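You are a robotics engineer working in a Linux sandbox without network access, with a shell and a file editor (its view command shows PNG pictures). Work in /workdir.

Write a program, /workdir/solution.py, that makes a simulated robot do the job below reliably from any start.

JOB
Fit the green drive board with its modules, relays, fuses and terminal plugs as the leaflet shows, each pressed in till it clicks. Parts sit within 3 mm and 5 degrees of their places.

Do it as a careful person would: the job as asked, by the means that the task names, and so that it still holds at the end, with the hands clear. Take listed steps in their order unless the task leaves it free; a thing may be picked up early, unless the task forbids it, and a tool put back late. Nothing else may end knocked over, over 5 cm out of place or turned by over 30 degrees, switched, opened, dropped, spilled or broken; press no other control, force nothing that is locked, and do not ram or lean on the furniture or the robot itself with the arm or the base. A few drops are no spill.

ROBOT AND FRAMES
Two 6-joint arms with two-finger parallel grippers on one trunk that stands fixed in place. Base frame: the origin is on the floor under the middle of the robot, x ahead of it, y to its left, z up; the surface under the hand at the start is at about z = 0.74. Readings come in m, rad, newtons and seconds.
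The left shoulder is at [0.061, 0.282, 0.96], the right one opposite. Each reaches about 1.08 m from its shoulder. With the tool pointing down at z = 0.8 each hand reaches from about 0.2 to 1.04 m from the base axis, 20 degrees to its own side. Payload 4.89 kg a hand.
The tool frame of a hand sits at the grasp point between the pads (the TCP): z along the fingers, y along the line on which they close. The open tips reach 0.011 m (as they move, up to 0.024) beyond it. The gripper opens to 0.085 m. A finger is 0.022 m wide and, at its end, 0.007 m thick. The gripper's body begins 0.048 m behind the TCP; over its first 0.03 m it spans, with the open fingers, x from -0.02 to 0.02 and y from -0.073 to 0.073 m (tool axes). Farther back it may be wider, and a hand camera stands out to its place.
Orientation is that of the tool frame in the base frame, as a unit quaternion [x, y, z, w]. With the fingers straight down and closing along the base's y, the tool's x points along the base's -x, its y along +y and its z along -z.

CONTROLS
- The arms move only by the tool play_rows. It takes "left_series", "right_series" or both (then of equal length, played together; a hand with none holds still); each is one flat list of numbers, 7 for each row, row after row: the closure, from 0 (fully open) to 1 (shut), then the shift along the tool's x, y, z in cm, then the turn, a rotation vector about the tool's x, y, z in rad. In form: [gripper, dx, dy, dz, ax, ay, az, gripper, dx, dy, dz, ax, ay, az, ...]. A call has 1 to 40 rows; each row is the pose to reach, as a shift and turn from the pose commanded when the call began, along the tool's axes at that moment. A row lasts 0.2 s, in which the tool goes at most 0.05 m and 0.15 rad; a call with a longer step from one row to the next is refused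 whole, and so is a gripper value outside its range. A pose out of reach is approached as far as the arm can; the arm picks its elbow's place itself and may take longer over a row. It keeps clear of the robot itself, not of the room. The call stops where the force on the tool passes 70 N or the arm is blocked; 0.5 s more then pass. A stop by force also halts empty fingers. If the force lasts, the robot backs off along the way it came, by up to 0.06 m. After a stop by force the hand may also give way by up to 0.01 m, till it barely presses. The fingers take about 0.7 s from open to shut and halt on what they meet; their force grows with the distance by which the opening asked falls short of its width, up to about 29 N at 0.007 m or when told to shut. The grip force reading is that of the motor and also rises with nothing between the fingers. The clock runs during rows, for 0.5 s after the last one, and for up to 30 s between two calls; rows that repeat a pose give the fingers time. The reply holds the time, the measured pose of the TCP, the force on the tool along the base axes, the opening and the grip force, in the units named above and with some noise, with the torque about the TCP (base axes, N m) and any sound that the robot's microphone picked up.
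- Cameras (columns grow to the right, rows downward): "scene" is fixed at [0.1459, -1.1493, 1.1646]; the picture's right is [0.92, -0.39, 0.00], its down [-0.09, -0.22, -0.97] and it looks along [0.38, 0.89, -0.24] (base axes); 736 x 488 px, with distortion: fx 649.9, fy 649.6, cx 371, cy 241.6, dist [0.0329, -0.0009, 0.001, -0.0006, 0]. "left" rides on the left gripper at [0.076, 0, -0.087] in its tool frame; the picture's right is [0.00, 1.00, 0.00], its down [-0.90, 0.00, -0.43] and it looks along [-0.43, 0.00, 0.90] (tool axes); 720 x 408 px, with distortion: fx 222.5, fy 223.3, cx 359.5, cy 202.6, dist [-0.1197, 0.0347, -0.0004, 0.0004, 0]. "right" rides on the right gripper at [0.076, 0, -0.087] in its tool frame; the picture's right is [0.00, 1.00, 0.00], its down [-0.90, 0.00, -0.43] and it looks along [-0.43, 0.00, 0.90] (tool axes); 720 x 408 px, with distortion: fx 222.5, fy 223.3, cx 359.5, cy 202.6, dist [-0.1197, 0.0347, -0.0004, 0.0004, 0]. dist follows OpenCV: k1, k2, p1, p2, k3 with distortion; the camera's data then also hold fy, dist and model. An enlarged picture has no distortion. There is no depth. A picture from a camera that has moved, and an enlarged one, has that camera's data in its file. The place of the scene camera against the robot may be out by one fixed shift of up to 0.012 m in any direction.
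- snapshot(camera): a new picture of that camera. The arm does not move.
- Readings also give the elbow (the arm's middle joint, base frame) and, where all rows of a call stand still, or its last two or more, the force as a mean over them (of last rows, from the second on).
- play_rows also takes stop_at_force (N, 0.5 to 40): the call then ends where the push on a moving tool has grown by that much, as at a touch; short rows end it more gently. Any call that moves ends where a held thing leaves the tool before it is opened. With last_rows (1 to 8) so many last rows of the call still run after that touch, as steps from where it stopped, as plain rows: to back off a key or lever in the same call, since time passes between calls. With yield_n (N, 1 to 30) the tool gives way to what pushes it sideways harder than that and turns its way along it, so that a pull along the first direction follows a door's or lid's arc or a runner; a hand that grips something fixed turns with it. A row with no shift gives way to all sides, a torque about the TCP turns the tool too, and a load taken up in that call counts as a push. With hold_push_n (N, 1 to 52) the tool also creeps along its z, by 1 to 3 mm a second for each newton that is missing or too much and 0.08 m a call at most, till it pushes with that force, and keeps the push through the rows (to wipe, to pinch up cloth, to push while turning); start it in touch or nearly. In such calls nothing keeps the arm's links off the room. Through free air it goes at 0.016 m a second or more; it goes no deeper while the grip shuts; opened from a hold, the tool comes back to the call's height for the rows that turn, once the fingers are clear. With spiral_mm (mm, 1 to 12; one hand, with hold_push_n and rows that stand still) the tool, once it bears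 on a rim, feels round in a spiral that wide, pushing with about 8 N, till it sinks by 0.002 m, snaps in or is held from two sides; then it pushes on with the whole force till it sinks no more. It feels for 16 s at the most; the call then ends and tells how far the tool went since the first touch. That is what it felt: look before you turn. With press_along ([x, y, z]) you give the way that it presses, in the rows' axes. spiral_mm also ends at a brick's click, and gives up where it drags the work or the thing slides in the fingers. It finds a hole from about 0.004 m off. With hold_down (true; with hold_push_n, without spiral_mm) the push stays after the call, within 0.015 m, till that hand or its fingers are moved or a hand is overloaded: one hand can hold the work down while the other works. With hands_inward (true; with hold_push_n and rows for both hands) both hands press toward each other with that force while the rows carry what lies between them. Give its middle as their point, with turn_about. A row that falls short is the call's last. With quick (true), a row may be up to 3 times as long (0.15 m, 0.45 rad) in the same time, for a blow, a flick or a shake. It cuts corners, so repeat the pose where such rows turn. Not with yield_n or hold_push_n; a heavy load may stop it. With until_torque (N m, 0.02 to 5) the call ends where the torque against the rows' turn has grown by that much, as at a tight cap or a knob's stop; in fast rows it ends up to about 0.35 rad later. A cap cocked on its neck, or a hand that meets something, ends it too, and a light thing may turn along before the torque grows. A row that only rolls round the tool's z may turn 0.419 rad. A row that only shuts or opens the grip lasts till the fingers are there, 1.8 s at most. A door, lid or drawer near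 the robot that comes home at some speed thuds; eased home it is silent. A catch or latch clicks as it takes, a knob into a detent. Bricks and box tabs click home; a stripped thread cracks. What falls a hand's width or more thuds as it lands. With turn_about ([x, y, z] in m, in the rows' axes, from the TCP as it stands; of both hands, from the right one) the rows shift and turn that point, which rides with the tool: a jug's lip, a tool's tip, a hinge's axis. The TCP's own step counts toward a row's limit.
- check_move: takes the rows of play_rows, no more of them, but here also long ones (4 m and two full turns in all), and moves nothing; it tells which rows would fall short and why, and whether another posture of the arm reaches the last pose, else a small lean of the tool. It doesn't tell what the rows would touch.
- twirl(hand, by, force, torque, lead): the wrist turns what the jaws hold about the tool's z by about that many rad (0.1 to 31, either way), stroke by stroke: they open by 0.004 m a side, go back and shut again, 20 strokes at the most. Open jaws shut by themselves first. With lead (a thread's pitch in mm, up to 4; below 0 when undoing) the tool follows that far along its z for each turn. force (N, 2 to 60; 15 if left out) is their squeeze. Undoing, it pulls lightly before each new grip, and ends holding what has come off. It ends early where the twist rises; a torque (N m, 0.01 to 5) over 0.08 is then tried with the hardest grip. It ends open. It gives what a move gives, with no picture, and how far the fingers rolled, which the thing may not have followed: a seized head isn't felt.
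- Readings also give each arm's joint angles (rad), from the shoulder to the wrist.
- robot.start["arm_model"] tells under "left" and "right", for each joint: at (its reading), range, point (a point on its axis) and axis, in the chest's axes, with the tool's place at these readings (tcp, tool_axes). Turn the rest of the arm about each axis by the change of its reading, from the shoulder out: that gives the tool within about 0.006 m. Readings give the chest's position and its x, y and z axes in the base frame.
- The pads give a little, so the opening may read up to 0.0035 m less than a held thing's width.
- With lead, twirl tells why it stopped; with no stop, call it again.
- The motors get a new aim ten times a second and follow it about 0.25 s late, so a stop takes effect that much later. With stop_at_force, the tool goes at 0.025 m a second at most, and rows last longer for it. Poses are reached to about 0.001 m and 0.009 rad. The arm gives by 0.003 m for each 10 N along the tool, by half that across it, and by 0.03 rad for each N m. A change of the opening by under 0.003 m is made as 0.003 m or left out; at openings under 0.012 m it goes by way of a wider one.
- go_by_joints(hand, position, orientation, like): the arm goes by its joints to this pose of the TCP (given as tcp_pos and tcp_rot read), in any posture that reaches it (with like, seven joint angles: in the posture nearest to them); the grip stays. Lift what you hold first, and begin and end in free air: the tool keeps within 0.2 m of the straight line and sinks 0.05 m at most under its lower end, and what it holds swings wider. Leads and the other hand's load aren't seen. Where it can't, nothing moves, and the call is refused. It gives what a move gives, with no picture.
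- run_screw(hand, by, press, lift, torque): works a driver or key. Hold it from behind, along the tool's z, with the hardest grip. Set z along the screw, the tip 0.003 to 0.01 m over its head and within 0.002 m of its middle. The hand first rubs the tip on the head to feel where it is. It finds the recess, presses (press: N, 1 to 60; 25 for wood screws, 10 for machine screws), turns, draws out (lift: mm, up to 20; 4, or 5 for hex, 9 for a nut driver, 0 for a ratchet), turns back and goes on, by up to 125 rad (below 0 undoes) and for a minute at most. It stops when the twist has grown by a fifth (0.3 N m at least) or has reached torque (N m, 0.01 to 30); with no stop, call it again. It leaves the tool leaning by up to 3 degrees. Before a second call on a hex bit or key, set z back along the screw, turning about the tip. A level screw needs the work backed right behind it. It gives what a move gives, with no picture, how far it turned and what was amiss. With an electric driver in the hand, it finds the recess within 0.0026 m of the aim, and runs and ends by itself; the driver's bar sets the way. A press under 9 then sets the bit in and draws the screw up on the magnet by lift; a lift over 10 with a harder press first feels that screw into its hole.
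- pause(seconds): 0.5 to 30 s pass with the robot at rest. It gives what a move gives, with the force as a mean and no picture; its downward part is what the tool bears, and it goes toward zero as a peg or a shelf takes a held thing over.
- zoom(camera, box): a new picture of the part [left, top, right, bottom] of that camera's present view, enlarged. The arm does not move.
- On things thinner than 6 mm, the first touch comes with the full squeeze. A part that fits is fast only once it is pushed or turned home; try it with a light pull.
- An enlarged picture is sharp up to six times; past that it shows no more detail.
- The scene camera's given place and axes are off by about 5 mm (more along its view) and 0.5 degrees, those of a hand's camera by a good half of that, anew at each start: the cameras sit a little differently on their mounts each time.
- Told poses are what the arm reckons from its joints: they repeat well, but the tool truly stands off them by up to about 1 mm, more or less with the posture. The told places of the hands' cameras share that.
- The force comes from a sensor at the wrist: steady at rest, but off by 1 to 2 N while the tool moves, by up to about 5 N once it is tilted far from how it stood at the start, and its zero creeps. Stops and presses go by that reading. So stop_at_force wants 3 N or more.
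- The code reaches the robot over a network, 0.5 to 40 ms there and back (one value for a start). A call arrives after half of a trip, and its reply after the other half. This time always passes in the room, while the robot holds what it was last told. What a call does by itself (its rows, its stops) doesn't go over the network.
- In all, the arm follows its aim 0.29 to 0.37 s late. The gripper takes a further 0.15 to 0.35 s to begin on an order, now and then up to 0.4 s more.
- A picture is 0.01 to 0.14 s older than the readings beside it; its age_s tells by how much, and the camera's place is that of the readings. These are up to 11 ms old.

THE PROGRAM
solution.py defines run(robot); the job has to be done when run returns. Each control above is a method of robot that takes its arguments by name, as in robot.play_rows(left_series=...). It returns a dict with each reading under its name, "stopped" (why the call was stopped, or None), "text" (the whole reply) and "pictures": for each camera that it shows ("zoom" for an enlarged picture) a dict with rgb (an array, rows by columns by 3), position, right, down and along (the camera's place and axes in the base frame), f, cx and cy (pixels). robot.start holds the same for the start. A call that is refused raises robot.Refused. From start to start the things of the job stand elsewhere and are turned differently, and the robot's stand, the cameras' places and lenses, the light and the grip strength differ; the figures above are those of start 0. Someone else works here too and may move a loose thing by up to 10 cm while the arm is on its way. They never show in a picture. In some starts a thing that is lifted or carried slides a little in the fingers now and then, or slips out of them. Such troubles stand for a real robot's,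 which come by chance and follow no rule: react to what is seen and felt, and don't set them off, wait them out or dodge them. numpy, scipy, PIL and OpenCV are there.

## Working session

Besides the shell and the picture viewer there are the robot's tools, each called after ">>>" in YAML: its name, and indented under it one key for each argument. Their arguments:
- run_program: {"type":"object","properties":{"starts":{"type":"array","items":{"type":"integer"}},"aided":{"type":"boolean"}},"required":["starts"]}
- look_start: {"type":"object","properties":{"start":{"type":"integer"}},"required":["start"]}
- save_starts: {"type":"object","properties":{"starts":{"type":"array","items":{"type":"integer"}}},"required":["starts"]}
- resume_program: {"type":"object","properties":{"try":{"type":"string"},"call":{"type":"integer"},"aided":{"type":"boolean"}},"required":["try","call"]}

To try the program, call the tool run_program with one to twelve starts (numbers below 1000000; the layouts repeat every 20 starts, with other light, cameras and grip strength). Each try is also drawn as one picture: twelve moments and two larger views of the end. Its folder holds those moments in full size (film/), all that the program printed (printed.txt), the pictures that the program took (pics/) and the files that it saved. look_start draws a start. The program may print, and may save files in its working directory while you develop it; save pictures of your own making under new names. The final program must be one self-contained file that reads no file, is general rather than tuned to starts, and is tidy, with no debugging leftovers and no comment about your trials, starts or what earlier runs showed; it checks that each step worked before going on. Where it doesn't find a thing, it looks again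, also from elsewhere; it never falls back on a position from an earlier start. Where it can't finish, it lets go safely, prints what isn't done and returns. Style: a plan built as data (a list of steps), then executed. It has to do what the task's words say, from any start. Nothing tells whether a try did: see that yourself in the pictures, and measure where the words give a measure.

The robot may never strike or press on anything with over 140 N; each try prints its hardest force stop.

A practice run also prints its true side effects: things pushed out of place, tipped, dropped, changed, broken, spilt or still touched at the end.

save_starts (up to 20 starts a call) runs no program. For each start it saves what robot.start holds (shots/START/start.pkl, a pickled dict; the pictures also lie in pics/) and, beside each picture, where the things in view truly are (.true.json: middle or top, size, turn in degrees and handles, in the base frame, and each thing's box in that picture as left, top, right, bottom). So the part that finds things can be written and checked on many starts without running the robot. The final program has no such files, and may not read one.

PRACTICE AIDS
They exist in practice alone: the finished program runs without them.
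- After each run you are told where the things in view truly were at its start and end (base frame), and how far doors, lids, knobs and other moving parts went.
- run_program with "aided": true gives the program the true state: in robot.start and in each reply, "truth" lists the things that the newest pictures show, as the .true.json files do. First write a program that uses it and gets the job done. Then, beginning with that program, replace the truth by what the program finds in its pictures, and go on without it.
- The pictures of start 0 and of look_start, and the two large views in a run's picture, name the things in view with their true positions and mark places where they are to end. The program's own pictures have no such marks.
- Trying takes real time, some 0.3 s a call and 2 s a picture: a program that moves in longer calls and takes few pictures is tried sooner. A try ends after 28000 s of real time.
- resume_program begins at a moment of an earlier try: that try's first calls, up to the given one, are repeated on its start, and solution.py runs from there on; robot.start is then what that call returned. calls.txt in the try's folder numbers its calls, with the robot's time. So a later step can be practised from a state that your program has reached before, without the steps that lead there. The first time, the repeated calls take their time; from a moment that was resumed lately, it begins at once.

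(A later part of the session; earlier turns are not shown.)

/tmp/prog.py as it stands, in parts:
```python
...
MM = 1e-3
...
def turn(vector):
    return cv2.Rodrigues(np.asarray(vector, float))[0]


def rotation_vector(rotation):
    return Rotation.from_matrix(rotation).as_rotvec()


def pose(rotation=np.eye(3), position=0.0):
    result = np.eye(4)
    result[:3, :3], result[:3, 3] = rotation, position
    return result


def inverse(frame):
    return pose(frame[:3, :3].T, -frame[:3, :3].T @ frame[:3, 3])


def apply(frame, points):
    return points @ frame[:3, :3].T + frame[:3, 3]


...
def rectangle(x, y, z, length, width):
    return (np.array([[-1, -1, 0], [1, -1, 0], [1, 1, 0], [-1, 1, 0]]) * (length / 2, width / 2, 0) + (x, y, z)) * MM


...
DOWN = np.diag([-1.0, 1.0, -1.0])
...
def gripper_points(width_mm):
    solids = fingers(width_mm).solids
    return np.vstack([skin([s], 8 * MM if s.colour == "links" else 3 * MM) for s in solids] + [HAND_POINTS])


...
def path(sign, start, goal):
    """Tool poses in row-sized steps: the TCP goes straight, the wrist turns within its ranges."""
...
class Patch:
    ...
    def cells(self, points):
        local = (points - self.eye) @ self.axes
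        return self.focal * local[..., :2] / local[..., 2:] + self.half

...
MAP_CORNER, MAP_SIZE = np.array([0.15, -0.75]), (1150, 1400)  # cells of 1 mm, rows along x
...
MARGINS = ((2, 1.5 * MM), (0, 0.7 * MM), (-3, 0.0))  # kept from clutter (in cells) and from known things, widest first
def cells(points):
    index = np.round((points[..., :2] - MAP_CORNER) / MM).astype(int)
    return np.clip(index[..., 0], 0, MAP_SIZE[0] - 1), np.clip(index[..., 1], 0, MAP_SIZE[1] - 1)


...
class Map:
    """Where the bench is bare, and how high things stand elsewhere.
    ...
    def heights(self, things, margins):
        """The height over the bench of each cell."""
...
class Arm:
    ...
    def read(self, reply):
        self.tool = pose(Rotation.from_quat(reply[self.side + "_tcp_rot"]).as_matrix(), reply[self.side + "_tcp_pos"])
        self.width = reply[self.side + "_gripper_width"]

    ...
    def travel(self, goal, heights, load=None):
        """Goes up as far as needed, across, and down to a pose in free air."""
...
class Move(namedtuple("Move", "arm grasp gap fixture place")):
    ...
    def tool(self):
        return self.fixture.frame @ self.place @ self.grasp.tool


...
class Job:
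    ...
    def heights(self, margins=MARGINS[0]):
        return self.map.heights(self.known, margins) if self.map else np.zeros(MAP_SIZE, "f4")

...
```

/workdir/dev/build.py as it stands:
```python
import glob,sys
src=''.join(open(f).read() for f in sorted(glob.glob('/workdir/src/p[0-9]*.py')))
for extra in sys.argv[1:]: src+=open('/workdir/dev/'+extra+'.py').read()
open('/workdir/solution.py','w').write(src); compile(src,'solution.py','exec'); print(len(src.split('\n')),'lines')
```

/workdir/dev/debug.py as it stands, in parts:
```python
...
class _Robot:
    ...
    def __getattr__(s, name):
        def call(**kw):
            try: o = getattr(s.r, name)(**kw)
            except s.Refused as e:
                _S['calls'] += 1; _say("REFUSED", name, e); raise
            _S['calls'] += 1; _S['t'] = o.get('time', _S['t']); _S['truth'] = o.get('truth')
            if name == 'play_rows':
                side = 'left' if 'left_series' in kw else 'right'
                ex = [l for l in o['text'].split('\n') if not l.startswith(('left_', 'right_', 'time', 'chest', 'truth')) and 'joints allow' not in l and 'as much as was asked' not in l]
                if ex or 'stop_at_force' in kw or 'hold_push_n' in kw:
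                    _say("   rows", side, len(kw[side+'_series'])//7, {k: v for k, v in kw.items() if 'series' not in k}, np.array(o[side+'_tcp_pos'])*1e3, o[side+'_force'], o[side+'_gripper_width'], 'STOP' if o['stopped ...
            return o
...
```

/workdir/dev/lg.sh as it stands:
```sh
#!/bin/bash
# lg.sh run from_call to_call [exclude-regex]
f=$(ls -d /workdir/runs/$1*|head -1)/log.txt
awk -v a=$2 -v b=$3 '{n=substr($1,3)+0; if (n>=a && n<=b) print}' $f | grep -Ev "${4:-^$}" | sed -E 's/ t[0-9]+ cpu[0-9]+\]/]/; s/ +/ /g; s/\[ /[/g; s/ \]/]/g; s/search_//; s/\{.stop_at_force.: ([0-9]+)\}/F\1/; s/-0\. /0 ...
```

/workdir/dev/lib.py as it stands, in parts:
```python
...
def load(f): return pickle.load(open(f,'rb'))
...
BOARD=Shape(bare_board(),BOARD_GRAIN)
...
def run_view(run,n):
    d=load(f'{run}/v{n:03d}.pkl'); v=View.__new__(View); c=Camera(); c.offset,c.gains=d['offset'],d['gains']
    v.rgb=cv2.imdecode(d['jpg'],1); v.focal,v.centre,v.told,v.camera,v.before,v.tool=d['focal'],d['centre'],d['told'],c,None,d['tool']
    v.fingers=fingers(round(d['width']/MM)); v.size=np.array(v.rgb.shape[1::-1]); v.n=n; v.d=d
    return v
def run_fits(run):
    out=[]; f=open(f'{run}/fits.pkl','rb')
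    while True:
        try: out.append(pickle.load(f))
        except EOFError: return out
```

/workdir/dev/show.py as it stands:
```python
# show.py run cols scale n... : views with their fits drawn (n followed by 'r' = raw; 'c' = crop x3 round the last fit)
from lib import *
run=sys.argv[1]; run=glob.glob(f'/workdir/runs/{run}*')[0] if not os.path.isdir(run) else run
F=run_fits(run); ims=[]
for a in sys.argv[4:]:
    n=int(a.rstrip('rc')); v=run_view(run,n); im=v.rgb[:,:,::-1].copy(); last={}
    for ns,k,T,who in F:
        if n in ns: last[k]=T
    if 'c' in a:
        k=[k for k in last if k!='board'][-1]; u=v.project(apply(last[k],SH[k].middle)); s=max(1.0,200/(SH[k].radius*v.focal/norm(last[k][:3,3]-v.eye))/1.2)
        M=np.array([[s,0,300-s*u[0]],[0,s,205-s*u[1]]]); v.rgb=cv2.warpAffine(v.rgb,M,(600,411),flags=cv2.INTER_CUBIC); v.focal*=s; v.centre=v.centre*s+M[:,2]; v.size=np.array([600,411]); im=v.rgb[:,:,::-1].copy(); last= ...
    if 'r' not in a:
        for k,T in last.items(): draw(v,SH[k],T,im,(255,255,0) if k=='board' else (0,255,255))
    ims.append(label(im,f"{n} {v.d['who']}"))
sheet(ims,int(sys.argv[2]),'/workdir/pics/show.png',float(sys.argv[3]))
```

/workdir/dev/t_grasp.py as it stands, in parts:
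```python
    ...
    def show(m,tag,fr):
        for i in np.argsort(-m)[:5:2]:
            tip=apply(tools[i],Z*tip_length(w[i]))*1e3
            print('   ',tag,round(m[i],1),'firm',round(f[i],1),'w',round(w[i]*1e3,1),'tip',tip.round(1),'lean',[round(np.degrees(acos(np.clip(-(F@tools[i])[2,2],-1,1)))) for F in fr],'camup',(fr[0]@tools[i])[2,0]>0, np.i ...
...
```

>>> run_program:
  starts: [3,0,2]
  aided: true

```text
start 3: the program ran to its end; ended at 494 s after 187 calls; force stops 0; side effects: none; picture: runs/014_start3/film.png
truly, at the start (base frame, m): drive board middle [0.574, -0.145, 0.754], turned 12.0 degrees; bridge module middle [0.763, 0.043, 0.753], turned 20.0 degrees; bridge module middle [0.619, -0.464, 0.753], turned -170.0 degrees; controller module middle [0.713, 0.146, 0.749], turned -40.0 degrees; converter module middle [0.607, -0.286, 0.75], turned 43.0 degrees; radio module middle [0.421, 0.086, 0.749], turned -28.0 degrees; grey relay middle [0.619, 0.055, 0.753], turned 83.0 degrees; grey relay middle [0.675, -0.279, 0.753], turned -169.0 degrees; yellow fuse middle [0.37, -0.25, 0.744], turned 164.0 degrees; pink fuse middle [0.756, -0.139, 0.744], turned 62.0 degrees; green terminal plug middle [0.58, -0.009, 0.747], turned -140.0 degrees; green terminal plug middle [0.775, -0.253, 0.747], turned -99.0 degrees; orange terminal plug middle [0.493, 0.026, 0.747], turned -136.0 degrees; black post sleeve middle [0.69, 0.275, 0.759], turned -90.0 degrees; brass thumb nut middle [0.62, 0.275, 0.747], turned -90.0 degrees; black post sleeve middle [0.7, 0.215, 0.759], turned -90.0 degrees
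truly, at the end (base frame, m): drive board middle [0.574, -0.145, 0.754], turned 12.0 degrees; bridge module middle [0.763, 0.043, 0.753], turned 20.0 degrees; bridge module middle [0.619, -0.464, 0.753], turned -170.0 degrees; controller module middle [0.713, 0.146, 0.749], turned -40.0 degrees; converter module middle [0.607, -0.286, 0.75], turned 43.0 degrees; radio module middle [0.421, 0.086, 0.749], turned -28.0 degrees; grey relay middle [0.619, 0.055, 0.753], turned 83.0 degrees; grey relay middle [0.675, -0.279, 0.753], turned -169.0 degrees; yellow fuse middle [0.37, -0.25, 0.744], turned 164.0 degrees; pink fuse middle [0.756, -0.139, 0.744], turned 62.0 degrees; green terminal plug middle [0.58, -0.009, 0.747], turned -140.0 degrees; green terminal plug middle [0.775, -0.253, 0.747], turned -99.0 degrees; orange terminal plug middle [0.493, 0.026, 0.747], turned -136.0 degrees; fuse stand middle [0.71, -0.365, 0.747], turned -90.0 degrees; leaflet middle [0.926, -0.155, 0.873], turned -90.0 degrees; blue bearing bridge middle [0.545, 0.445, 0.755], turned -90.0 degrees
left [0.545 0.1  ] [(np.float64(0.0), 1.0), (np.float64(-0.1), 1.2), (np.float64(0.2), 1.6), None, (np.float64(0.1), 0.0), (np.float64(-0.2), 3.0)]
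left [0.635 0.145] [(np.float64(0.0), 1.0), (np.float64(-0.2), 1.6), (np.float64(0.1), 1.4), (np.float64(-0.3), 1.5), (np.float64(0.3), 0.7), (np.float64(-0.3), 2.6)]
left [0.68 0.01] [(np.float64(0.0), 1.0), (np.float64(-0.0), 1.2), None, None, None, (np.float64(-0.0), 2.2)]
  board [(np.float64(0.19), [0.1, -0.1, -0.1]), (np.float64(0.19), [0.2, -0.0, -0.1]), (np.float64(0.25), [0.1, -0.0, 0.2]), (np.float64(0.33), [0.1, -0.6, 0.0]), (np.float64(0.19), [0.3, 0.3, 0.0]), (np.float64(0.25), [0.1, -0.3, 0.0])]
right [ 0.755 -0.05 ] [(np.float64(-0.2), 0.3), (np.float64(-0.1), 0.7), None, None, (np.float64(-0.1), -1.2), (np.float64(-0.1), 1.5)]
right [ 0.41 -0.02] [(np.float64(-0.3), 0.7), (np.float64(-0.2), 0.2), (np.float64(-0.0), -1.4), None, (np.float64(-0.0), -1.8), (np.float64(-0.2), 0.7)]
right [ 0.38 -0.14] [(np.float64(-0.0), -0.4), (np.float64(-0.3), -0.3), (np.float64(-0.1), -1.3), None, (np.float64(0.0), -1.6), (np.float64(-0.1), 0.1)]
  board [(np.float64(0.19), [0.2, 1.2, 0.2]), (np.float64(0.19), [0.2, 0.8, 0.1]), (np.float64(0.25), [0.3, 0.7, 0.3]), (np.float64(0.33), [0.8, 1.2, 0.2]), (np.float64(0.19), [-0.1, 1.3, 0.2]), (np.float64(0.25), [0.1, 1.0, 0.0])]

start 0: the program ran to its end; ended at 530 s after 198 calls; force stops 0; side effects: none; picture: runs/014_start0/film.png
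truly, at the start (base frame, m): drive board middle [0.682, -0.071, 0.754], turned 89.0 degrees; bridge module middle [0.533, 0.14, 0.753], turned 27.0 degrees; bridge module middle [0.599, -0.24, 0.753], turned 168.0 degrees; controller module middle [0.759, 0.09, 0.749], turned -66.0 degrees; converter module middle [0.828, -0.209, 0.75], turned 77.0 degrees; radio module middle [0.744, 0.175, 0.749], turned 68.0 degrees; grey relay middle [0.528, 0.074, 0.753], turned 92.0 degrees; grey relay middle [0.83, -0.308, 0.753], turned 44.0 degrees; yellow fuse middle [0.504, -0.289, 0.744], turned 45.0 degrees; pink fuse middle [0.835, -0.1, 0.744], turned 155.0 degrees; green terminal plug middle [0.586, 0.084, 0.747], turned -108.0 degrees; green terminal plug middle [0.692, -0.36, 0.747], turned 164.0 degrees; orange terminal plug middle [0.801, -0.006, 0.747], turned -146.0 degrees; brass thumb nut middle [0.665, 0.31, 0.747], turned -90.0 degrees; green axle collar middle [0.595, 0.33, 0.749], turned -90.0 degrees; black post sleeve middle [0.75, 0.315, 0.759], turned -90.0 degrees
truly, at the end (base frame, m): drive board middle [0.682, -0.071, 0.754], turned 89.0 degrees; bridge module middle [0.533, 0.14, 0.753], turned 27.0 degrees; bridge module middle [0.599, -0.24, 0.753], turned 168.0 degrees; controller module middle [0.759, 0.09, 0.749], turned -66.0 degrees; converter module middle [0.828, -0.209, 0.75], turned 77.0 degrees; radio module middle [0.744, 0.175, 0.749], turned 68.0 degrees; grey relay middle [0.528, 0.074, 0.753], turned 92.0 degrees; grey relay middle [0.83, -0.308, 0.753], turned 44.0 degrees; yellow fuse middle [0.504, -0.289, 0.744], turned 45.0 degrees; pink fuse middle [0.835, -0.1, 0.744], turned 155.0 degrees; green terminal plug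 middle [0.586, 0.084, 0.747], turned -108.0 degrees; green terminal plug middle [0.692, -0.36, 0.747], turned 164.0 degrees; orange terminal plug middle [0.801, -0.006, 0.747], turned -146.0 degrees; fuse stand middle [0.76, -0.265, 0.747], turned -90.0 degrees; leaflet middle [0.974, -0.055, 0.873], turned -90.0 degrees; blue bearing bridge middle [0.595, 0.545, 0.755], turned -90.0 degrees
left [0.665 0.13 ] [(np.float64(-0.5), 1.2), (np.float64(-0.1), 1.5), (np.float64(-0.3), 1.7), None, (np.float64(-0.6), 0.1), (np.float64(-0.4), 3.3)]
left [ 0.53 -0.02] [(np.float64(-0.4), 1.0), (np.float64(-0.4), 0.7), (np.float64(-0.4), 1.2), None, (np.float64(-0.5), -0.6), (np.float64(-0.3), 2.9)]
left [0.62 0.22] [(np.float64(-0.5), 1.2), (np.float64(-0.3), 0.8), (np.float64(-0.2), 1.4), (np.float64(-0.2), 1.7), (np.float64(-0.5), 0.0), (np.float64(-0.2), 2.4)]
  board [(np.float64(0.19), [0.1, -0.1, 0.3]), (np.float64(0.19), [-0.0, -0.1, -0.0]), (np.float64(0.25), [0.3, -0.1, 0.1]), (np.float64(0.33), [0.3, 0.3, -0.3]), (np.float64(0.19), [-0.0, -0.2, 0.4]), (np.float64(0.25), [-0.1, 0.2, 0.1])]
right [ 0.53  -0.095] [(np.float64(-0.6), 1.0), (np.float64(-0.5), 0.4), (np.float64(-0.3), 0.5), None, (np.float64(-0.5), -0.4), (np.float64(-0.4), 2.4)]
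right [ 0.485 -0.185] [(np.float64(-0.6), 0.8), (np.float64(-0.4), 0.7), (np.float64(-0.3), 0.4), None, (np.float64(-0.5), 0.0), (np.float64(-0.5), 2.3)]
right [ 0.47  -0.005] [(np.float64(-0.6), 0.9), (np.float64(-0.7), 0.8), (np.float64(-0.6), 0.7), None, (np.float64(-0.6), -0.3), (np.float64(-0.6), 2.7)]
  board [(np.float64(0.19), [-0.4, -0.2, 0.1]), (np.float64(0.19), [-0.6, -0.2, 0.2]), (np.float64(0.25), [-0.7, -0.4, 0.0]), (np.float64(0.33), [-0.6, -0.3, -0.1]), (np.float64(0.19), [-0.4, 0.0, 0.3]), (np.float64(0.25), [-0.3, -0.3, -0.0])]

start 2: the program ran to its end; ended at 501 s after 189 calls; force stops 0; side effects: none; picture: runs/014_start2/film.png
truly, at the start (base frame, m): drive board middle [0.625, 0.045, 0.754], turned -90.0 degrees; bridge module middle [0.405, 0.346, 0.753], turned 115.0 degrees; bridge module middle [0.354, -0.093, 0.753], turned 27.0 degrees; controller module middle [0.585, 0.298, 0.749], turned -29.0 degrees; converter module middle [0.761, -0.052, 0.75], turned 51.0 degrees; radio module middle [0.773, 0.384, 0.749], turned 39.0 degrees; grey relay middle [0.472, 0.118, 0.753], turned -65.0 degrees; grey relay middle [0.463, -0.028, 0.753], turned -116.0 degrees; yellow fuse middle [0.506, 0.042, 0.744], turned 31.0 degrees; pink fuse middle [0.566, -0.337, 0.744], turned 46.0 degrees; green terminal plug middle [0.782, 0.185, 0.747], turned 88.0 degrees; green terminal plug middle [0.524, -0.161, 0.747], turned -56.0 degrees; orange terminal plug middle [0.504, 0.24, 0.747], turned 84.0 degrees; fuse stand middle [0.71, -0.165, 0.747], turned -90.0 degrees; green axle collar middle [0.545, 0.43, 0.749], turned -90.0 degrees; brass thumb nut middle [0.615, 0.41, 0.747], turned -90.0 degrees
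truly, at the end (base frame, m): drive board middle [0.625, 0.045, 0.754], turned -90.0 degrees; bridge module middle [0.405, 0.346, 0.753], turned 115.0 degrees; bridge module middle [0.354, -0.093, 0.753], turned 27.0 degrees; controller module middle [0.585, 0.298, 0.749], turned -29.0 degrees; converter module middle [0.761, -0.052, 0.75], turned 51.0 degrees; radio module middle [0.773, 0.384, 0.749], turned 39.0 degrees; grey relay middle [0.472, 0.118, 0.753], turned -65.0 degrees; grey relay middle [0.463, -0.028, 0.753], turned -116.0 degrees; yellow fuse middle [0.506, 0.042, 0.744], turned 31.0 degrees; pink fuse middle [0.566, -0.337, 0.744], turned 46.0 degrees; green terminal plug middle [0.782, 0.185, 0.747], turned 88.0 degrees; green terminal plug middle [0.524, -0.161, 0.747], turned -56.0 degrees; orange terminal plug middle [0.504, 0.24, 0.747], turned 84.0 degrees; fuse stand middle [0.71, -0.165, 0.747], turned -90.0 degrees; leaflet middle [0.924, 0.045, 0.873], turned -90.0 degrees; blue bearing bridge middle [0.545, 0.645, 0.755], turned -90.0 degrees
left [0.665 0.235] [(np.float64(-0.3), 0.3), (np.float64(-0.3), 0.9), (np.float64(-0.3), 4.0), None, (np.float64(-0.1), 2.8), (np.float64(-0.5), 1.6)]
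left [0.41  0.055] [(np.float64(-0.4), 1.0), (np.float64(-0.4), 1.2), (np.float64(-0.1), 4.2), None, (np.float64(-0.2), 2.6), (np.float64(-0.4), 1.0)]
left [0.41 0.19] [(np.float64(-0.3), 0.2), (np.float64(-0.2), 1.0), (np.float64(-0.5), 3.6), None, (np.float64(-0.1), 2.7), (np.float64(-0.3), 1.6)]
  board [(np.float64(0.2), [0.1, -0.0, 0.3]), (np.float64(0.2), [-0.1, -0.0, 0.5]), (np.float64(0.26), [-0.1, -0.1, -0.0]), (np.float64(0.34), [-0.1, 0.2, 0.2]), (np.float64(0.2), [0.1, -0.1, 0.3]), (np.float64(0.26), [-0.0, -0.1, 0.3])]
right [ 0.605 -0.14 ] [(np.float64(-0.4), 0.9), (np.float64(-0.5), 1.3), (np.float64(-0.3), 2.2), (np.float64(-0.4), -0.7), (np.float64(-0.3), 1.9), (np.float64(-0.4), 0.6)]
right [ 0.605 -0.245] [(np.float64(-0.5), 0.7), (np.float64(-0.6), 0.7), None, None, (np.float64(-0.3), 1.8), None]
right [ 0.44 -0.14] [(np.float64(-0.4), 0.7), (np.float64(-0.5), -0.1), (np.float64(-0.2), 2.7), None, (np.float64(-0.4), 2.1), (np.float64(-0.3), 0.3)]
  board [(np.float64(0.19), [-0.6, -0.5, 0.3]), (np.float64(0.19), [-0.3, -0.4, 0.3]), (np.float64(0.25), [-0.3, -0.5, -0.0]), (np.float64(0.33), [-0.2, -0.6, 0.0]), (np.float64(0.19), [-0.4, -0.5, 0.4]), (np.float64(0.25), [-0.5, -0.3, 0.1])]
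```

```bash
cd /workdir; dev/lg.sh 013_start3 655 715 "track near.*board" | cut -c1-170 | grep -v sightings; dev/lg.sh 013_start3 655 662 | grep sightings|cut -c1-150; python3 dev/show.py 013_start3 3 0.66 4r 5r 6r 162 163 164
```

```text
[c657 v147] track near [147] board s32265 c0.66 e0.81 p=[574.1 -144.4 740.2] up=[0 0 1] yaw=12
[c659 v148] track near [148] board s33722 c0.73 e0.79 p=[574.5 -144.5 740.4] up=[0 0 1] yaw=12
[c664 v149] inspect near [149] yellow fuse s58 c0.69 e0.17 p=[955.7 144.8 770.6] up=[0 0 -1] yaw=180
[c666 v150] inspect near [149, 150] yellow fuse s251 c0.51 e0.16 p=[996.1 147.7 753.7] up=[-1 0 0.03] yaw=-170
[c666 v150] inspect bench [149, 150] yellow fuse s384 c0.72 e0.20 p=[993.2 142.9 753.6] up=[1 0 0.03] yaw=1
[c666 v150] inspect anyhow [149, 150] yellow fuse s698 c0.82 e0.29 p=[971 144.1 722.2] up=[0.08 0.02 1] yaw=-0
[c670 v151] inspect near [151] yellow fuse s-435 c-1.00 e0.00 p=[616.1 -262.7 753.7] up=[-1 0 0.03] yaw=-134
[c672 v152] inspect near [151, 152] yellow fuse s-640 c-0.77 e0.02 p=[687.9 -94.2 743.5] up=[0 -1 0.03] yaw=12
[c672 v152] inspect bench [151, 152] yellow fuse s-19 c-0.22 e0.02 p=[675.4 -72.4 753.7] up=[-1 0 0.03] yaw=-96
[c672 v152] inspect anyhow [151, 152] yellow fuse s184 c-0.01 e0.42 p=[672.6 -96.1 763.5] up=[-0.47 -0.11 -0.87] yaw=-77
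[c674 v153] inspect near [153] yellow fuse s-1038 c-1.00 e0.00 p=[624 51.6 743.6] up=[0 1 0.03] yaw=-13
[c676 v154] inspect near [153, 154] yellow fuse s329 c0.43 e0.09 p=[821.7 141.3 753.7] up=[-1 0 0.03] yaw=173
[c676 v154] inspect bench [153, 154] yellow fuse s284 c0.30 e0.03 p=[819 146.4 753.7] up=[1 0 0.03] yaw=3
[c676 v154] inspect anyhow [153, 154] yellow fuse s601 c0.47 e0.37 p=[807.8 143.7 727.4] up=[0.04 -0.07 1] yaw=-1
[c699 v161] track near [161] board s32360 c0.67 e0.81 p=[574 -144.4 740.3] up=[0 0 1] yaw=12
[c701 v162] track near [162] board s33617 c0.73 e0.79 p=[574.4 -144.2 740.5] up=[0 0 1] yaw=12
[c705 v163] inspect near [163] yellow fuse s-86 c0.11 e0.20 p=[960.2 148.5 770.6] up=[0 0 -1] yaw=-179
[c707 v164] inspect near [163, 164] yellow fuse s554 c0.74 e0.27 p=[1014.8 145.3 753.7] up=[1 0 0.03] yaw=-2
[c707 v164] inspect bench [163, 164] yellow fuse s574 c0.73 e0.27 p=[1016.5 145.3 753.5] up=[1 0 0.03] yaw=-1
[c707 v164] inspect anyhow [163, 164] yellow fuse s750 c0.85 e0.40 p=[1007.5 144.4 722.3] up=[-0.18 0.01 0.98] yaw=-179
[c707 v164] find yellow fuse p=[1007.5 144.4 722.3] up=[-0.18 0.01 0.98] yaw=-179
[c707 v164] first_move left -> board p=[34 50 18.5] up=[0 0 1] yaw=180 | w8.8 gap12.0 tip[-2.4 0 23] z[-0.17 0 -0.98]
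[c711 v164] rows left 6 {} [996.9 144.1 853.1] [-0.9, 0.7, 0.6] 0.0208 STOP stops so far: 1, the hardest at 70 N stopped in row 5 (left hand): the force on the tool passe
[c711 v164] pick RAISED Trouble the left arm did not get there (stopped in row 5 (left hand): the force on the tool passed its limit at 70 N (the readings are from after 
[c712 v164] rows left 1 {} [996.3 144.5 853] [-0.5, 0.8, 0.3] 0.028 stops so far: 1, the hardest at 70 N
[c713 v164] rows left 3 {} [996.3 144.5 863.1] [-0.3, 0.9, -0.3] 0.028 stops so far: 1, the hardest at 70 N
[c714 v164] rows left 1 {} [996.3 144.5 863] [-0.1, 1.0, -0.2] 0.0848 stops so far: 1, the hardest at 70 N
[c714 v164] find RAISED Trouble the left arm has no free way
[c715 v164] rows left 3 {} [996.3 144.5 873.4] [-0.4, 1.2, -0.4] 0.0848 stops so far: 1, the hardest at 70 N
[c660 v148] sightings bench [3] yellow fuse s79 c0.30 e0.21 p=[615.4 228.6 753.7] up=[-1 0 0.03] yaw=-94
[c660 v148] sightings bench [3] yellow fuse s67 c0.28 e0.20 p=[614.6 292.4 753.7] up=[-1 0 0.03] yaw=-77
[c660 v148] sightings bench [5] yellow fuse s32 c0.04 e0.33 p=[613.5 -264 753.7] up=[-1 0 0.03] yaw=-127
[c660 v148] sightings bench [1] yellow fuse s159 c0.42 e0.29 p=[960.6 145.4 770.6] up=[0 0 -1] yaw=180
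[c660 v148] sightings bench [4] yellow fuse s40 c0.11 e0.24 p=[688.5 -275.5 743.6] up=[0 -1 0.03] yaw=96
[c660 v148] sightings bench [2] yellow fuse s29 c0.08 e0.26 p=[620.4 58.3 743.6] up=[0 1 0.03] yaw=1
```

View /workdir/pics/show.png

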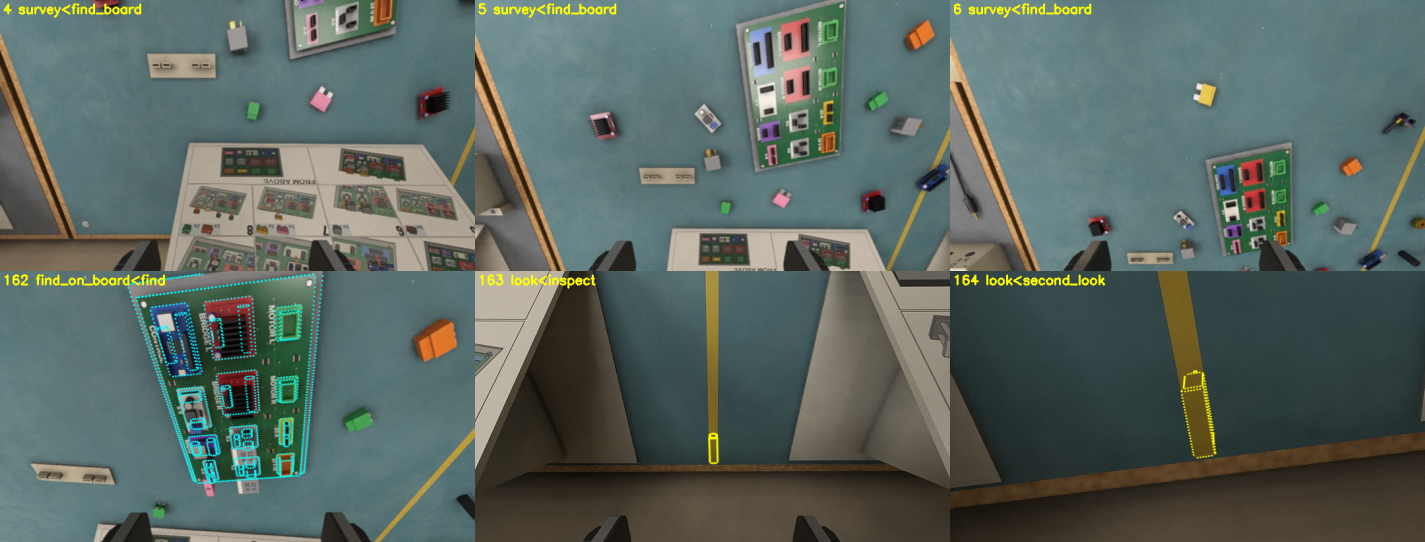

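```bash
cd /workdir; cat > dev/t_tall.py <<'E'
from lib import *
run=glob.glob('/workdir/runs/'+sys.argv[1]+'*')[0]
V=[run_view(run,n) for n in range(1,7)]
last={}
for n in range(7,16):
    d=load(f'{run}/v{n:03d}.pkl'); last[d['side']]=d
for n in range(15,400):
    if os.path.exists(f'{run}/v{n:03d}.pkl'):
        d=load(f'{run}/v{n:03d}.pkl'); last[d['side']]=d
for v in V: v.camera.offset,v.camera.gains=last[v.d['side']]['offset'],last[v.d['side']]['gains']
B=[T for ns,k,T,who in run_fits(run) if k=='board' and who=='calibrate'][-1]
M=Map(V,[(BOARD,B)]); H=M.heights([(BOARD,B)],MARGINS[0])
im=cv2.applyColorMap(np.clip(H/0.28*255,0,255).astype('u1'),cv2.COLORMAP_JET); im[(H==0)]=40; im[(M.tape>0)&(H==0)]=(0,120,120)
seen={}
for f in glob.glob(f'{run}/v*.pkl')[::5]:
    for t in load(f)['truth'] or []:
        if t['size'][2]>0.045: seen[t['name'],tuple(np.round(t['centre'],2))]=t
for t in seen.values():
    print(t['name'],t['centre'],t['size'],t['yaw'])
    c=np.array(t['centre'])+(rectangle(0,0,0,*np.array(t['size'][:2])*1e3)@turn(d_(t['yaw'])*Z).T if (d_:=np.radians) else 0)
    cv2.polylines(im,[np.array(cells(c))[::-1].T.astype('i4').copy()],True,(255,255,255),2)
for a in sys.argv[2:]:
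    v=run_view(run,int(a)); P=apply(v.tool,gripper_points(85)); im[cells(P)]=(255,255,255); print(v.tool, v.d['side'])
cv2.imwrite('/workdir/pics/show.png',cv2.resize(im[::-1,::-1],None,fx=0.6,fy=0.6,interpolation=cv2.INTER_AREA))
E
python3 dev/t_tall.py 013_start3 164; sed -n '708,713p' runs/013_start3/calls.txt | cut -c1-400; ls runs/013_start3/film
```

```text
leaflet [0.926, -0.155, 0.873] [0.42, 0.193, 0.265] -90.0
black banana plug [0.578, -0.715, 0.747] [0.014, 0.014, 0.048] -90.0
lab supply [0.715, -0.772, 0.785] [0.15, 0.1, 0.09] -90.0
gearbox frame [0.655, 0.445, 0.796] [0.22, 0.09, 0.111] -90.0
leaflet [0.924, 0.445, 0.873] [0.42, 0.193, 0.265] -90.0
[[-0.9536  0.1529  0.2595  0.9635]
 [ 0.1476  0.9882 -0.0398  0.1467]
 [-0.2625  0.0003 -0.9649  0.8833]
 [ 0.      0.      0.      1.    ]] left
708 1428.2 s play_rows
709 1433.8 s play_rows
710 1439.2 s play_rows
711 1440.5 s play_rows
712 1441.8 s play_rows
713 1443.0 s play_rows
00_0s.png
01_57s.png
02_117s.png
03_188s.png
04_302s.png
05_470s.png
06_720s.png
07_892s.png
08_1102s.png
09_1363s.png
10_1681s.png
11_2072s.png
```

View /workdir/pics/show.png

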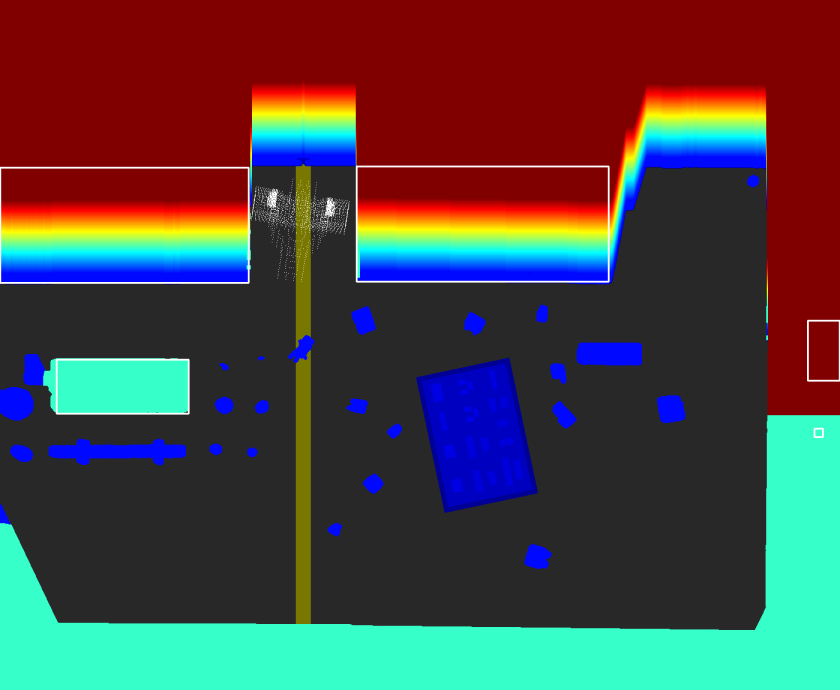

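View /workdir/shots/3/pics/000_scene.png

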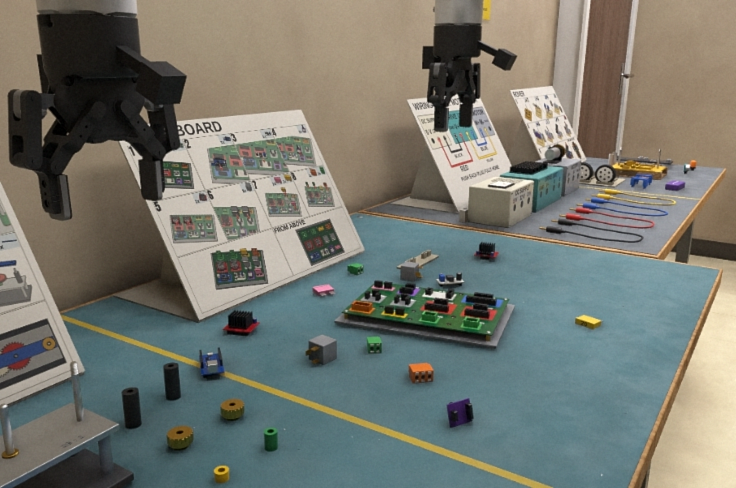

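```bash
cd /workdir; dev/lg.sh 013_start3 832 992 "track near.*board|sightings|inspect (bench|any)|F5|graded" | cut -c1-150 | head -64; python3 dev/show.py 013_start3 3 0.66 207 208 210c 222 227 238
```

```text
[c832 v204] inspect near [203, 204] yellow fuse s1593 c0.35 e0.62 p=[365.6 -264.4 745.4] up=[0 -1 0.03] yaw=-16
[c832 v204] inspect bench [203, 204] yellow fuse s1602 c0.36 e0.62 p=[365.6 -264.4 745.4] up=[0 -1 0.03] yaw=-16
[c832 v204] find yellow fuse p=[365.6 -264.4 745.4] up=[0 -1 0.03] yaw=-16
[c832 v204] first_move right -> fuse stand p=[-30 0 4.5] up=[0 0 1] yaw=180 | w29.2 gap12.0 tip[0 -3.4 20.5] z[0 0.71 -0.71]
[c833 v204] rows right 1 {} [356 -224.5 872] [-0.5, -0.5, -1.1] 0.0408 stops so far: 1, the hardest at 70 N
[c834 v204] rows right 14 {} [376.7 -229.4 832.2] [-2.6, -0.2, -3.0] 0.0408 stops so far: 1, the hardest at 70 N
[c835 v205] glance near [205] yellow fuse s669 c0.34 e0.82 p=[365.9 -264.2 745.3] up=[0 -1 0.03] yaw=-16
[c836 v205] rows right 3 {} [375.3 -229.1 832.1] [-1.6, 0.1, -2.8] 0.0408 stops so far: 1, the hardest at 70 N
[c837 v205] rows right 3 {} [376.1 -228.5 832.1] [-1.5, 0.2, -3.0] 0.0408 stops so far: 1, the hardest at 70 N
[c838 v205] rows right 3 {} [376.8 -229.4 832.3] [-1.8, -0.1, -3.2] 0.0408 stops so far: 1, the hardest at 70 N
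[c839 v205] rows right 18 F5 [376.6 -228.6 766.3] [-2.6, -0.3, -2.9] 0.0408 stops so far: 1, the hardest at 70 N
[c840 v205] rows right 1 {} [376.6 -228.6 766.3] [-2.6, -0.3, -2.8] 0.0291 stops so far: 1, the hardest at 70 N
[c841 v205] rows right 4 {} [376.2 -229 786.3] [-2.5, 0.0, -3.4] 0.0291 stops so far: 1, the hardest at 70 N
[c842 v205] rows right 24 {} [689.8 -393.1 858.4] [-0.1, -0.3, -1.1] 0.0291 stops so far: 1, the hardest at 70 N
[c843 v205] rows right 4 {} [690.3 -393.8 845.2] [0.8, -1.3, -0.5] 0.0291 stops so far: 1, the hardest at 70 N
[c844 v206] measure_hold search [206] yellow fuse s532 c0.63 e0.71 p=[710.1 -394.1 797.5] up=[-0.01 -0.15 0.99] yaw=-90
[c844 v206] measure_hold moved [-6.07 0.53 8.54] rot [0 -9 0.4]
[c845 v207] track near [207] stand s1772 c0.90 e0.86 p=[709.1 -364 740.9] up=[0 -0.01 1] yaw=91
[c846 v207] rows right 7 {} [681.9 -393.9 851.8] [0.1, -0.5, -1.3] 0.0291 stops so far: 1, the hardest at 70 N
[c847 v208] measure_hold moved [0.34 0.11 -0.01] rot [0 0.2 0.1]
[c848 v209] track near [209] stand s2019 c0.92 e0.86 p=[709.1 -364.1 740.7] up=[0 -0.01 1] yaw=91
[c849 v209] rows right 3 {} [683.5 -394.1 851.8] [0.1, -0.1, -1.2] 0.0291 stops so far: 1, the hardest at 70 N
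[c850 v209] rows right 3 {} [682.5 -393.9 851.9] [0.4, -0.6, -1.0] 0.0291 stops so far: 1, the hardest at 70 N
[c851 v209] rows right 3 {} [682.5 -393.9 851.9] [0.3, -0.6, -1.1] 0.0291 stops so far: 1, the hardest at 70 N
[c852 v209] rows right 11 F5 [681.9 -394 802.4] [0.1, -0.5, -0.8] 0.0291 stops so far: 1, the hardest at 70 N
[c853 v209] rows right 3 {} [682.6 -393.5 801.4] [0.0, -0.7, -1.3] 0.0291 stops so far: 1, the hardest at 70 N
[c854 v209] rows right 3 {} [682.7 -393.4 802.3] [0.0, -0.7, -1.2] 0.0291 stops so far: 1, the hardest at 70 N
[c855 v209] rows right 3 {} [681.8 -394.1 802.5] [0.5, -0.6, -1.6] 0.0291 stops so far: 1, the hardest at 70 N
[c856 v209] rows right 14 F3 [682.2 -393.9 789] [0.9, -0.6, 0.1] 0.0291 STOP stops so far: 1, the hardest at 70 N
[c857 v209] rows right 1 {} [682.1 -393.8 789] [0.2, -0.9, -1.0] 0.0413 stops so far: 1, the hardest at 70 N
[c858 v209] rows right 7 {} [682.2 -393.6 838.8] [0.2, -1.0, -0.7] 0.0413 stops so far: 1, the hardest at 70 N
[c858 v209] set_down True fuse stand goal [682.369 -393.839 789.031]
[c859 v209] rows right 1 {} [682.2 -393.7 838.6] [0.1, -0.7, -1.4] 0.0851 stops so far: 1, the hardest at 70 N
[c860 v209] rows right 22 {} [713 -435.4 869.5] [-0.4, -0.1, -1.0] 0.0851 stops so far: 1, the hardest at 70 N
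[c861 v210] inspect near [210] yellow fuse s46 c0.04 e0.37 p=[702.2 -393.3 745.2] up=[0 0.01 1] yaw=-96
[c862 v210] rows right 16 {} [662.6 -386.7 871.6] [-0.2, -0.6, -0.7] 0.0851 stops so far: 1, the hardest at 70 N
[c863 v211] inspect near [210, 211] yellow fuse s1321 c0.61 e0.44 p=[710.2 -394.2 743.3] up=[0 -1 0.03] yaw=91
[c863 v211] inspect bench [210, 211] yellow fuse s1305 c0.61 e0.45 p=[710.2 -394.1 743.1] up=[0 -1 0.03] yaw=92
[c863 v211] inspect anyhow [210, 211] yellow fuse s2048 c0.70 e0.57 p=[706.4 -393 751.8] up=[-0.01 -0.99 -0.16] yaw=92
[c863 v211] find yellow fuse p=[706.4 -393 751.8] up=[-0.01 -0.99 -0.16] yaw=92
[c863 v211] first_move right -> fuse stand p=[-30 0 4.5] up=[0 0 1] yaw=180 | w28.0 gap12.0 tip[0 -4.4 11.2] z[0 0.77 -0.64]
[c864 v211] rows right 1 {} [662.6 -386.7 871.6] [-0.4, -0.6, -1.0] 0.04 stops so far: 1, the hardest at 70 N
[c865 v211] rows right 12 {} [676.6 -393.4 832.4] [0.4, -0.7, -0.9] 0.04 stops so far: 1, the hardest at 70 N
[c866 v212] glance near [212] yellow fuse s969 c0.90 e0.70 p=[706 -392.8 751.7] up=[-0.01 -0.99 -0.17] yaw=92
[c867 v212] rows right 3 {} [675.6 -394.1 832.4] [0.5, -0.9, -0.5] 0.04 stops so far: 1, the hardest at 70 N
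[c868 v212] rows right 3 {} [676.4 -392.9 832.7] [0.2, -0.3, -1.0] 0.04 stops so far: 1, the hardest at 70 N
[c869 v212] rows right 3 {} [675.5 -393.6 832.8] [0.3, -0.7, -0.5] 0.04 stops so far: 1, the hardest at 70 N
[c870 v212] rows right 17 F5 [675.8 -394 769.6] [0.7, -0.5, -0.6] 0.04 stops so far: 1, the hardest at 70 N
[c871 v212] rows right 1 {} [675.8 -394 769.6] [0.9, -0.6, -0.6] 0.028 stops so far: 1, the hardest at 70 N
[c872 v212] rows right 4 {} [676 -394.1 788.9] [0.1, -0.5, -1.6] 0.028 stops so far: 1, the hardest at 70 N
[c873 v212] rows right 24 {} [683.8 -394.7 847.6] [0.3, -0.7, -1.0] 0.028 stops so far: 1, the hardest at 70 N
[c874 v212] rows right 12 {} [686.6 -393.6 833.8] [0.3, -0.4, -1.1] 0.028 stops so far: 1, the hardest at 70 N
[c875 v213] measure_hold search [213] yellow fuse s573 c0.76 e0.69 p=[708.5 -393.4 807.9] up=[0 -0.09 1] yaw=-90
[c875 v213] measure_hold moved [0.93 0.09 -0] rot [0 -5.5 0.2]
[c876 v214] track near [214] stand s1887 c0.91 e0.85 p=[709.1 -364.1 740.7] up=[0 -0.01 1] yaw=91
[c877 v214] rows right 3 {} [684.5 -394.5 834.7] [0.0, -0.4, -1.2] 0.028 stops so far: 1, the hardest at 70 N
[c878 v214] rows right 3 {} [686 -394.8 833.5] [-0.1, -0.1, -1.2] 0.028 stops so far: 1, the hardest at 70 N
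[c879 v214] rows right 12 F5 [685.2 -394.3 781.7] [0.6, -0.6, -0.7] 0.028 stops so far: 1, the hardest at 70 N
[c880 v214] rows right 14 F3 [684.7 -394.4 777.3] [0.0, -1.0, -1.1] 0.028 STOP stops so far: 1, the hardest at 70 N
[c880 v214] set_down False fuse stand goal [685.162 -394.428 768.829]
[c881 v214] rows right 4 {} [684.7 -394.2 797.3] [0.2, -0.6, -1.1] 0.028 stops so far: 1, the hardest at 70 N
[c882 v214] rows right 5 {} [685.4 -394.6 832] [0.7, -0.7, -1.1] 0.028 stops so far: 1, the hardest at 70 N
[c883 v215] measure_hold search [215] yellow fuse s562 c0.71 e0.72 p=[711.4 -394 808.3] up=[0 0.06 1] yaw=-90
[c883 v215] measure_hold moved [0.34 -0.19 0.79] rot [-0.3 2.8 0.4]
```

View /workdir/pics/show.png

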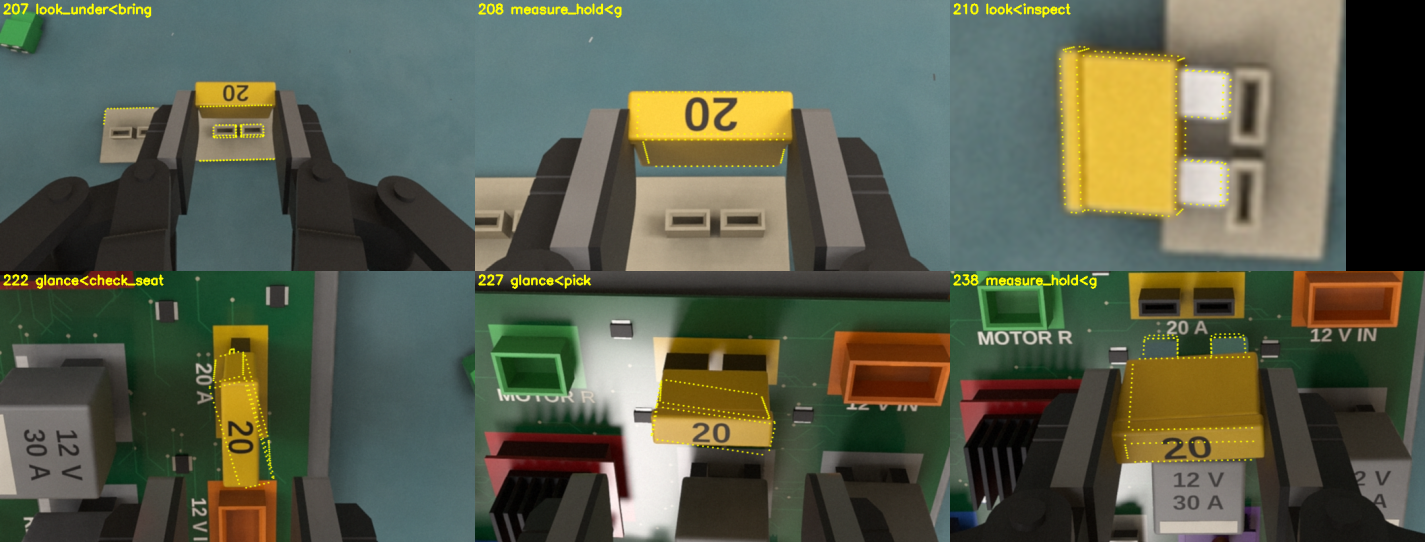

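```bash
cd /workdir; sed -i "s/ and 'as much as was asked' not in l\]/ and 'as much as was asked' not in l and 'stops so far' not in l]/" dev/debug.py; cat > dev/x_small.py <<'E'


def run(robot):
    arm=Arm(robot,'right'); H=np.zeros(MAP_SIZE,'f4')
    for lean in (0,0.8):
        T=pose(turn(0.5*Z)@turn(lean*Y)@DOWN,(0.6,-0.25,0.93)); arm.travel(T,H); cmd=T.copy()
        def go(d,n=3,tag='',rot=(0,0,0),**k):
            nonlocal cmd
            new=pose(turn(rot)@cmd[:3,:3],cmd[:3,3]+np.array(d)*MM); row=inverse(cmd)@new; cmd=new
            r=robot.play_rows(right_series=[0.0,*map(float,row[:3,3]*100),*map(float,rotation_vector(row[:3,:3]))]*n,**k); arm.read(r)
            print(f"{tag:4} {str(d):14} cmd {((cmd[:3,3]-T[:3,3])*1e3).round(1)} err {((arm.tool[:3,3]-cmd[:3,3])*1e3).round(2)} rot {(rotation_vector(arm.tool[:3,:3]@cmd[:3,:3].T)*1e3).round(1)}")
        go((0,0,0)); go((0,0,0),8)
        for d in [(0.3,0,0)]*4+[(-0.3,0,0)]*4+[(0,0.5,0),(0,-0.5,0),(0,0,0.5),(0,0,-0.5),(0,0,20),(0,0,-20),(0,0,-20),(0,0,20),(20,0,0),(-20,0,0),(0,20,0),(0,-20,0),(0,0,20),(0,0,-20),(0,0,-3),(0,0,-3)]: go(d)
E
python3 dev/build.py debug x_small
```

```text
1808 lines
```

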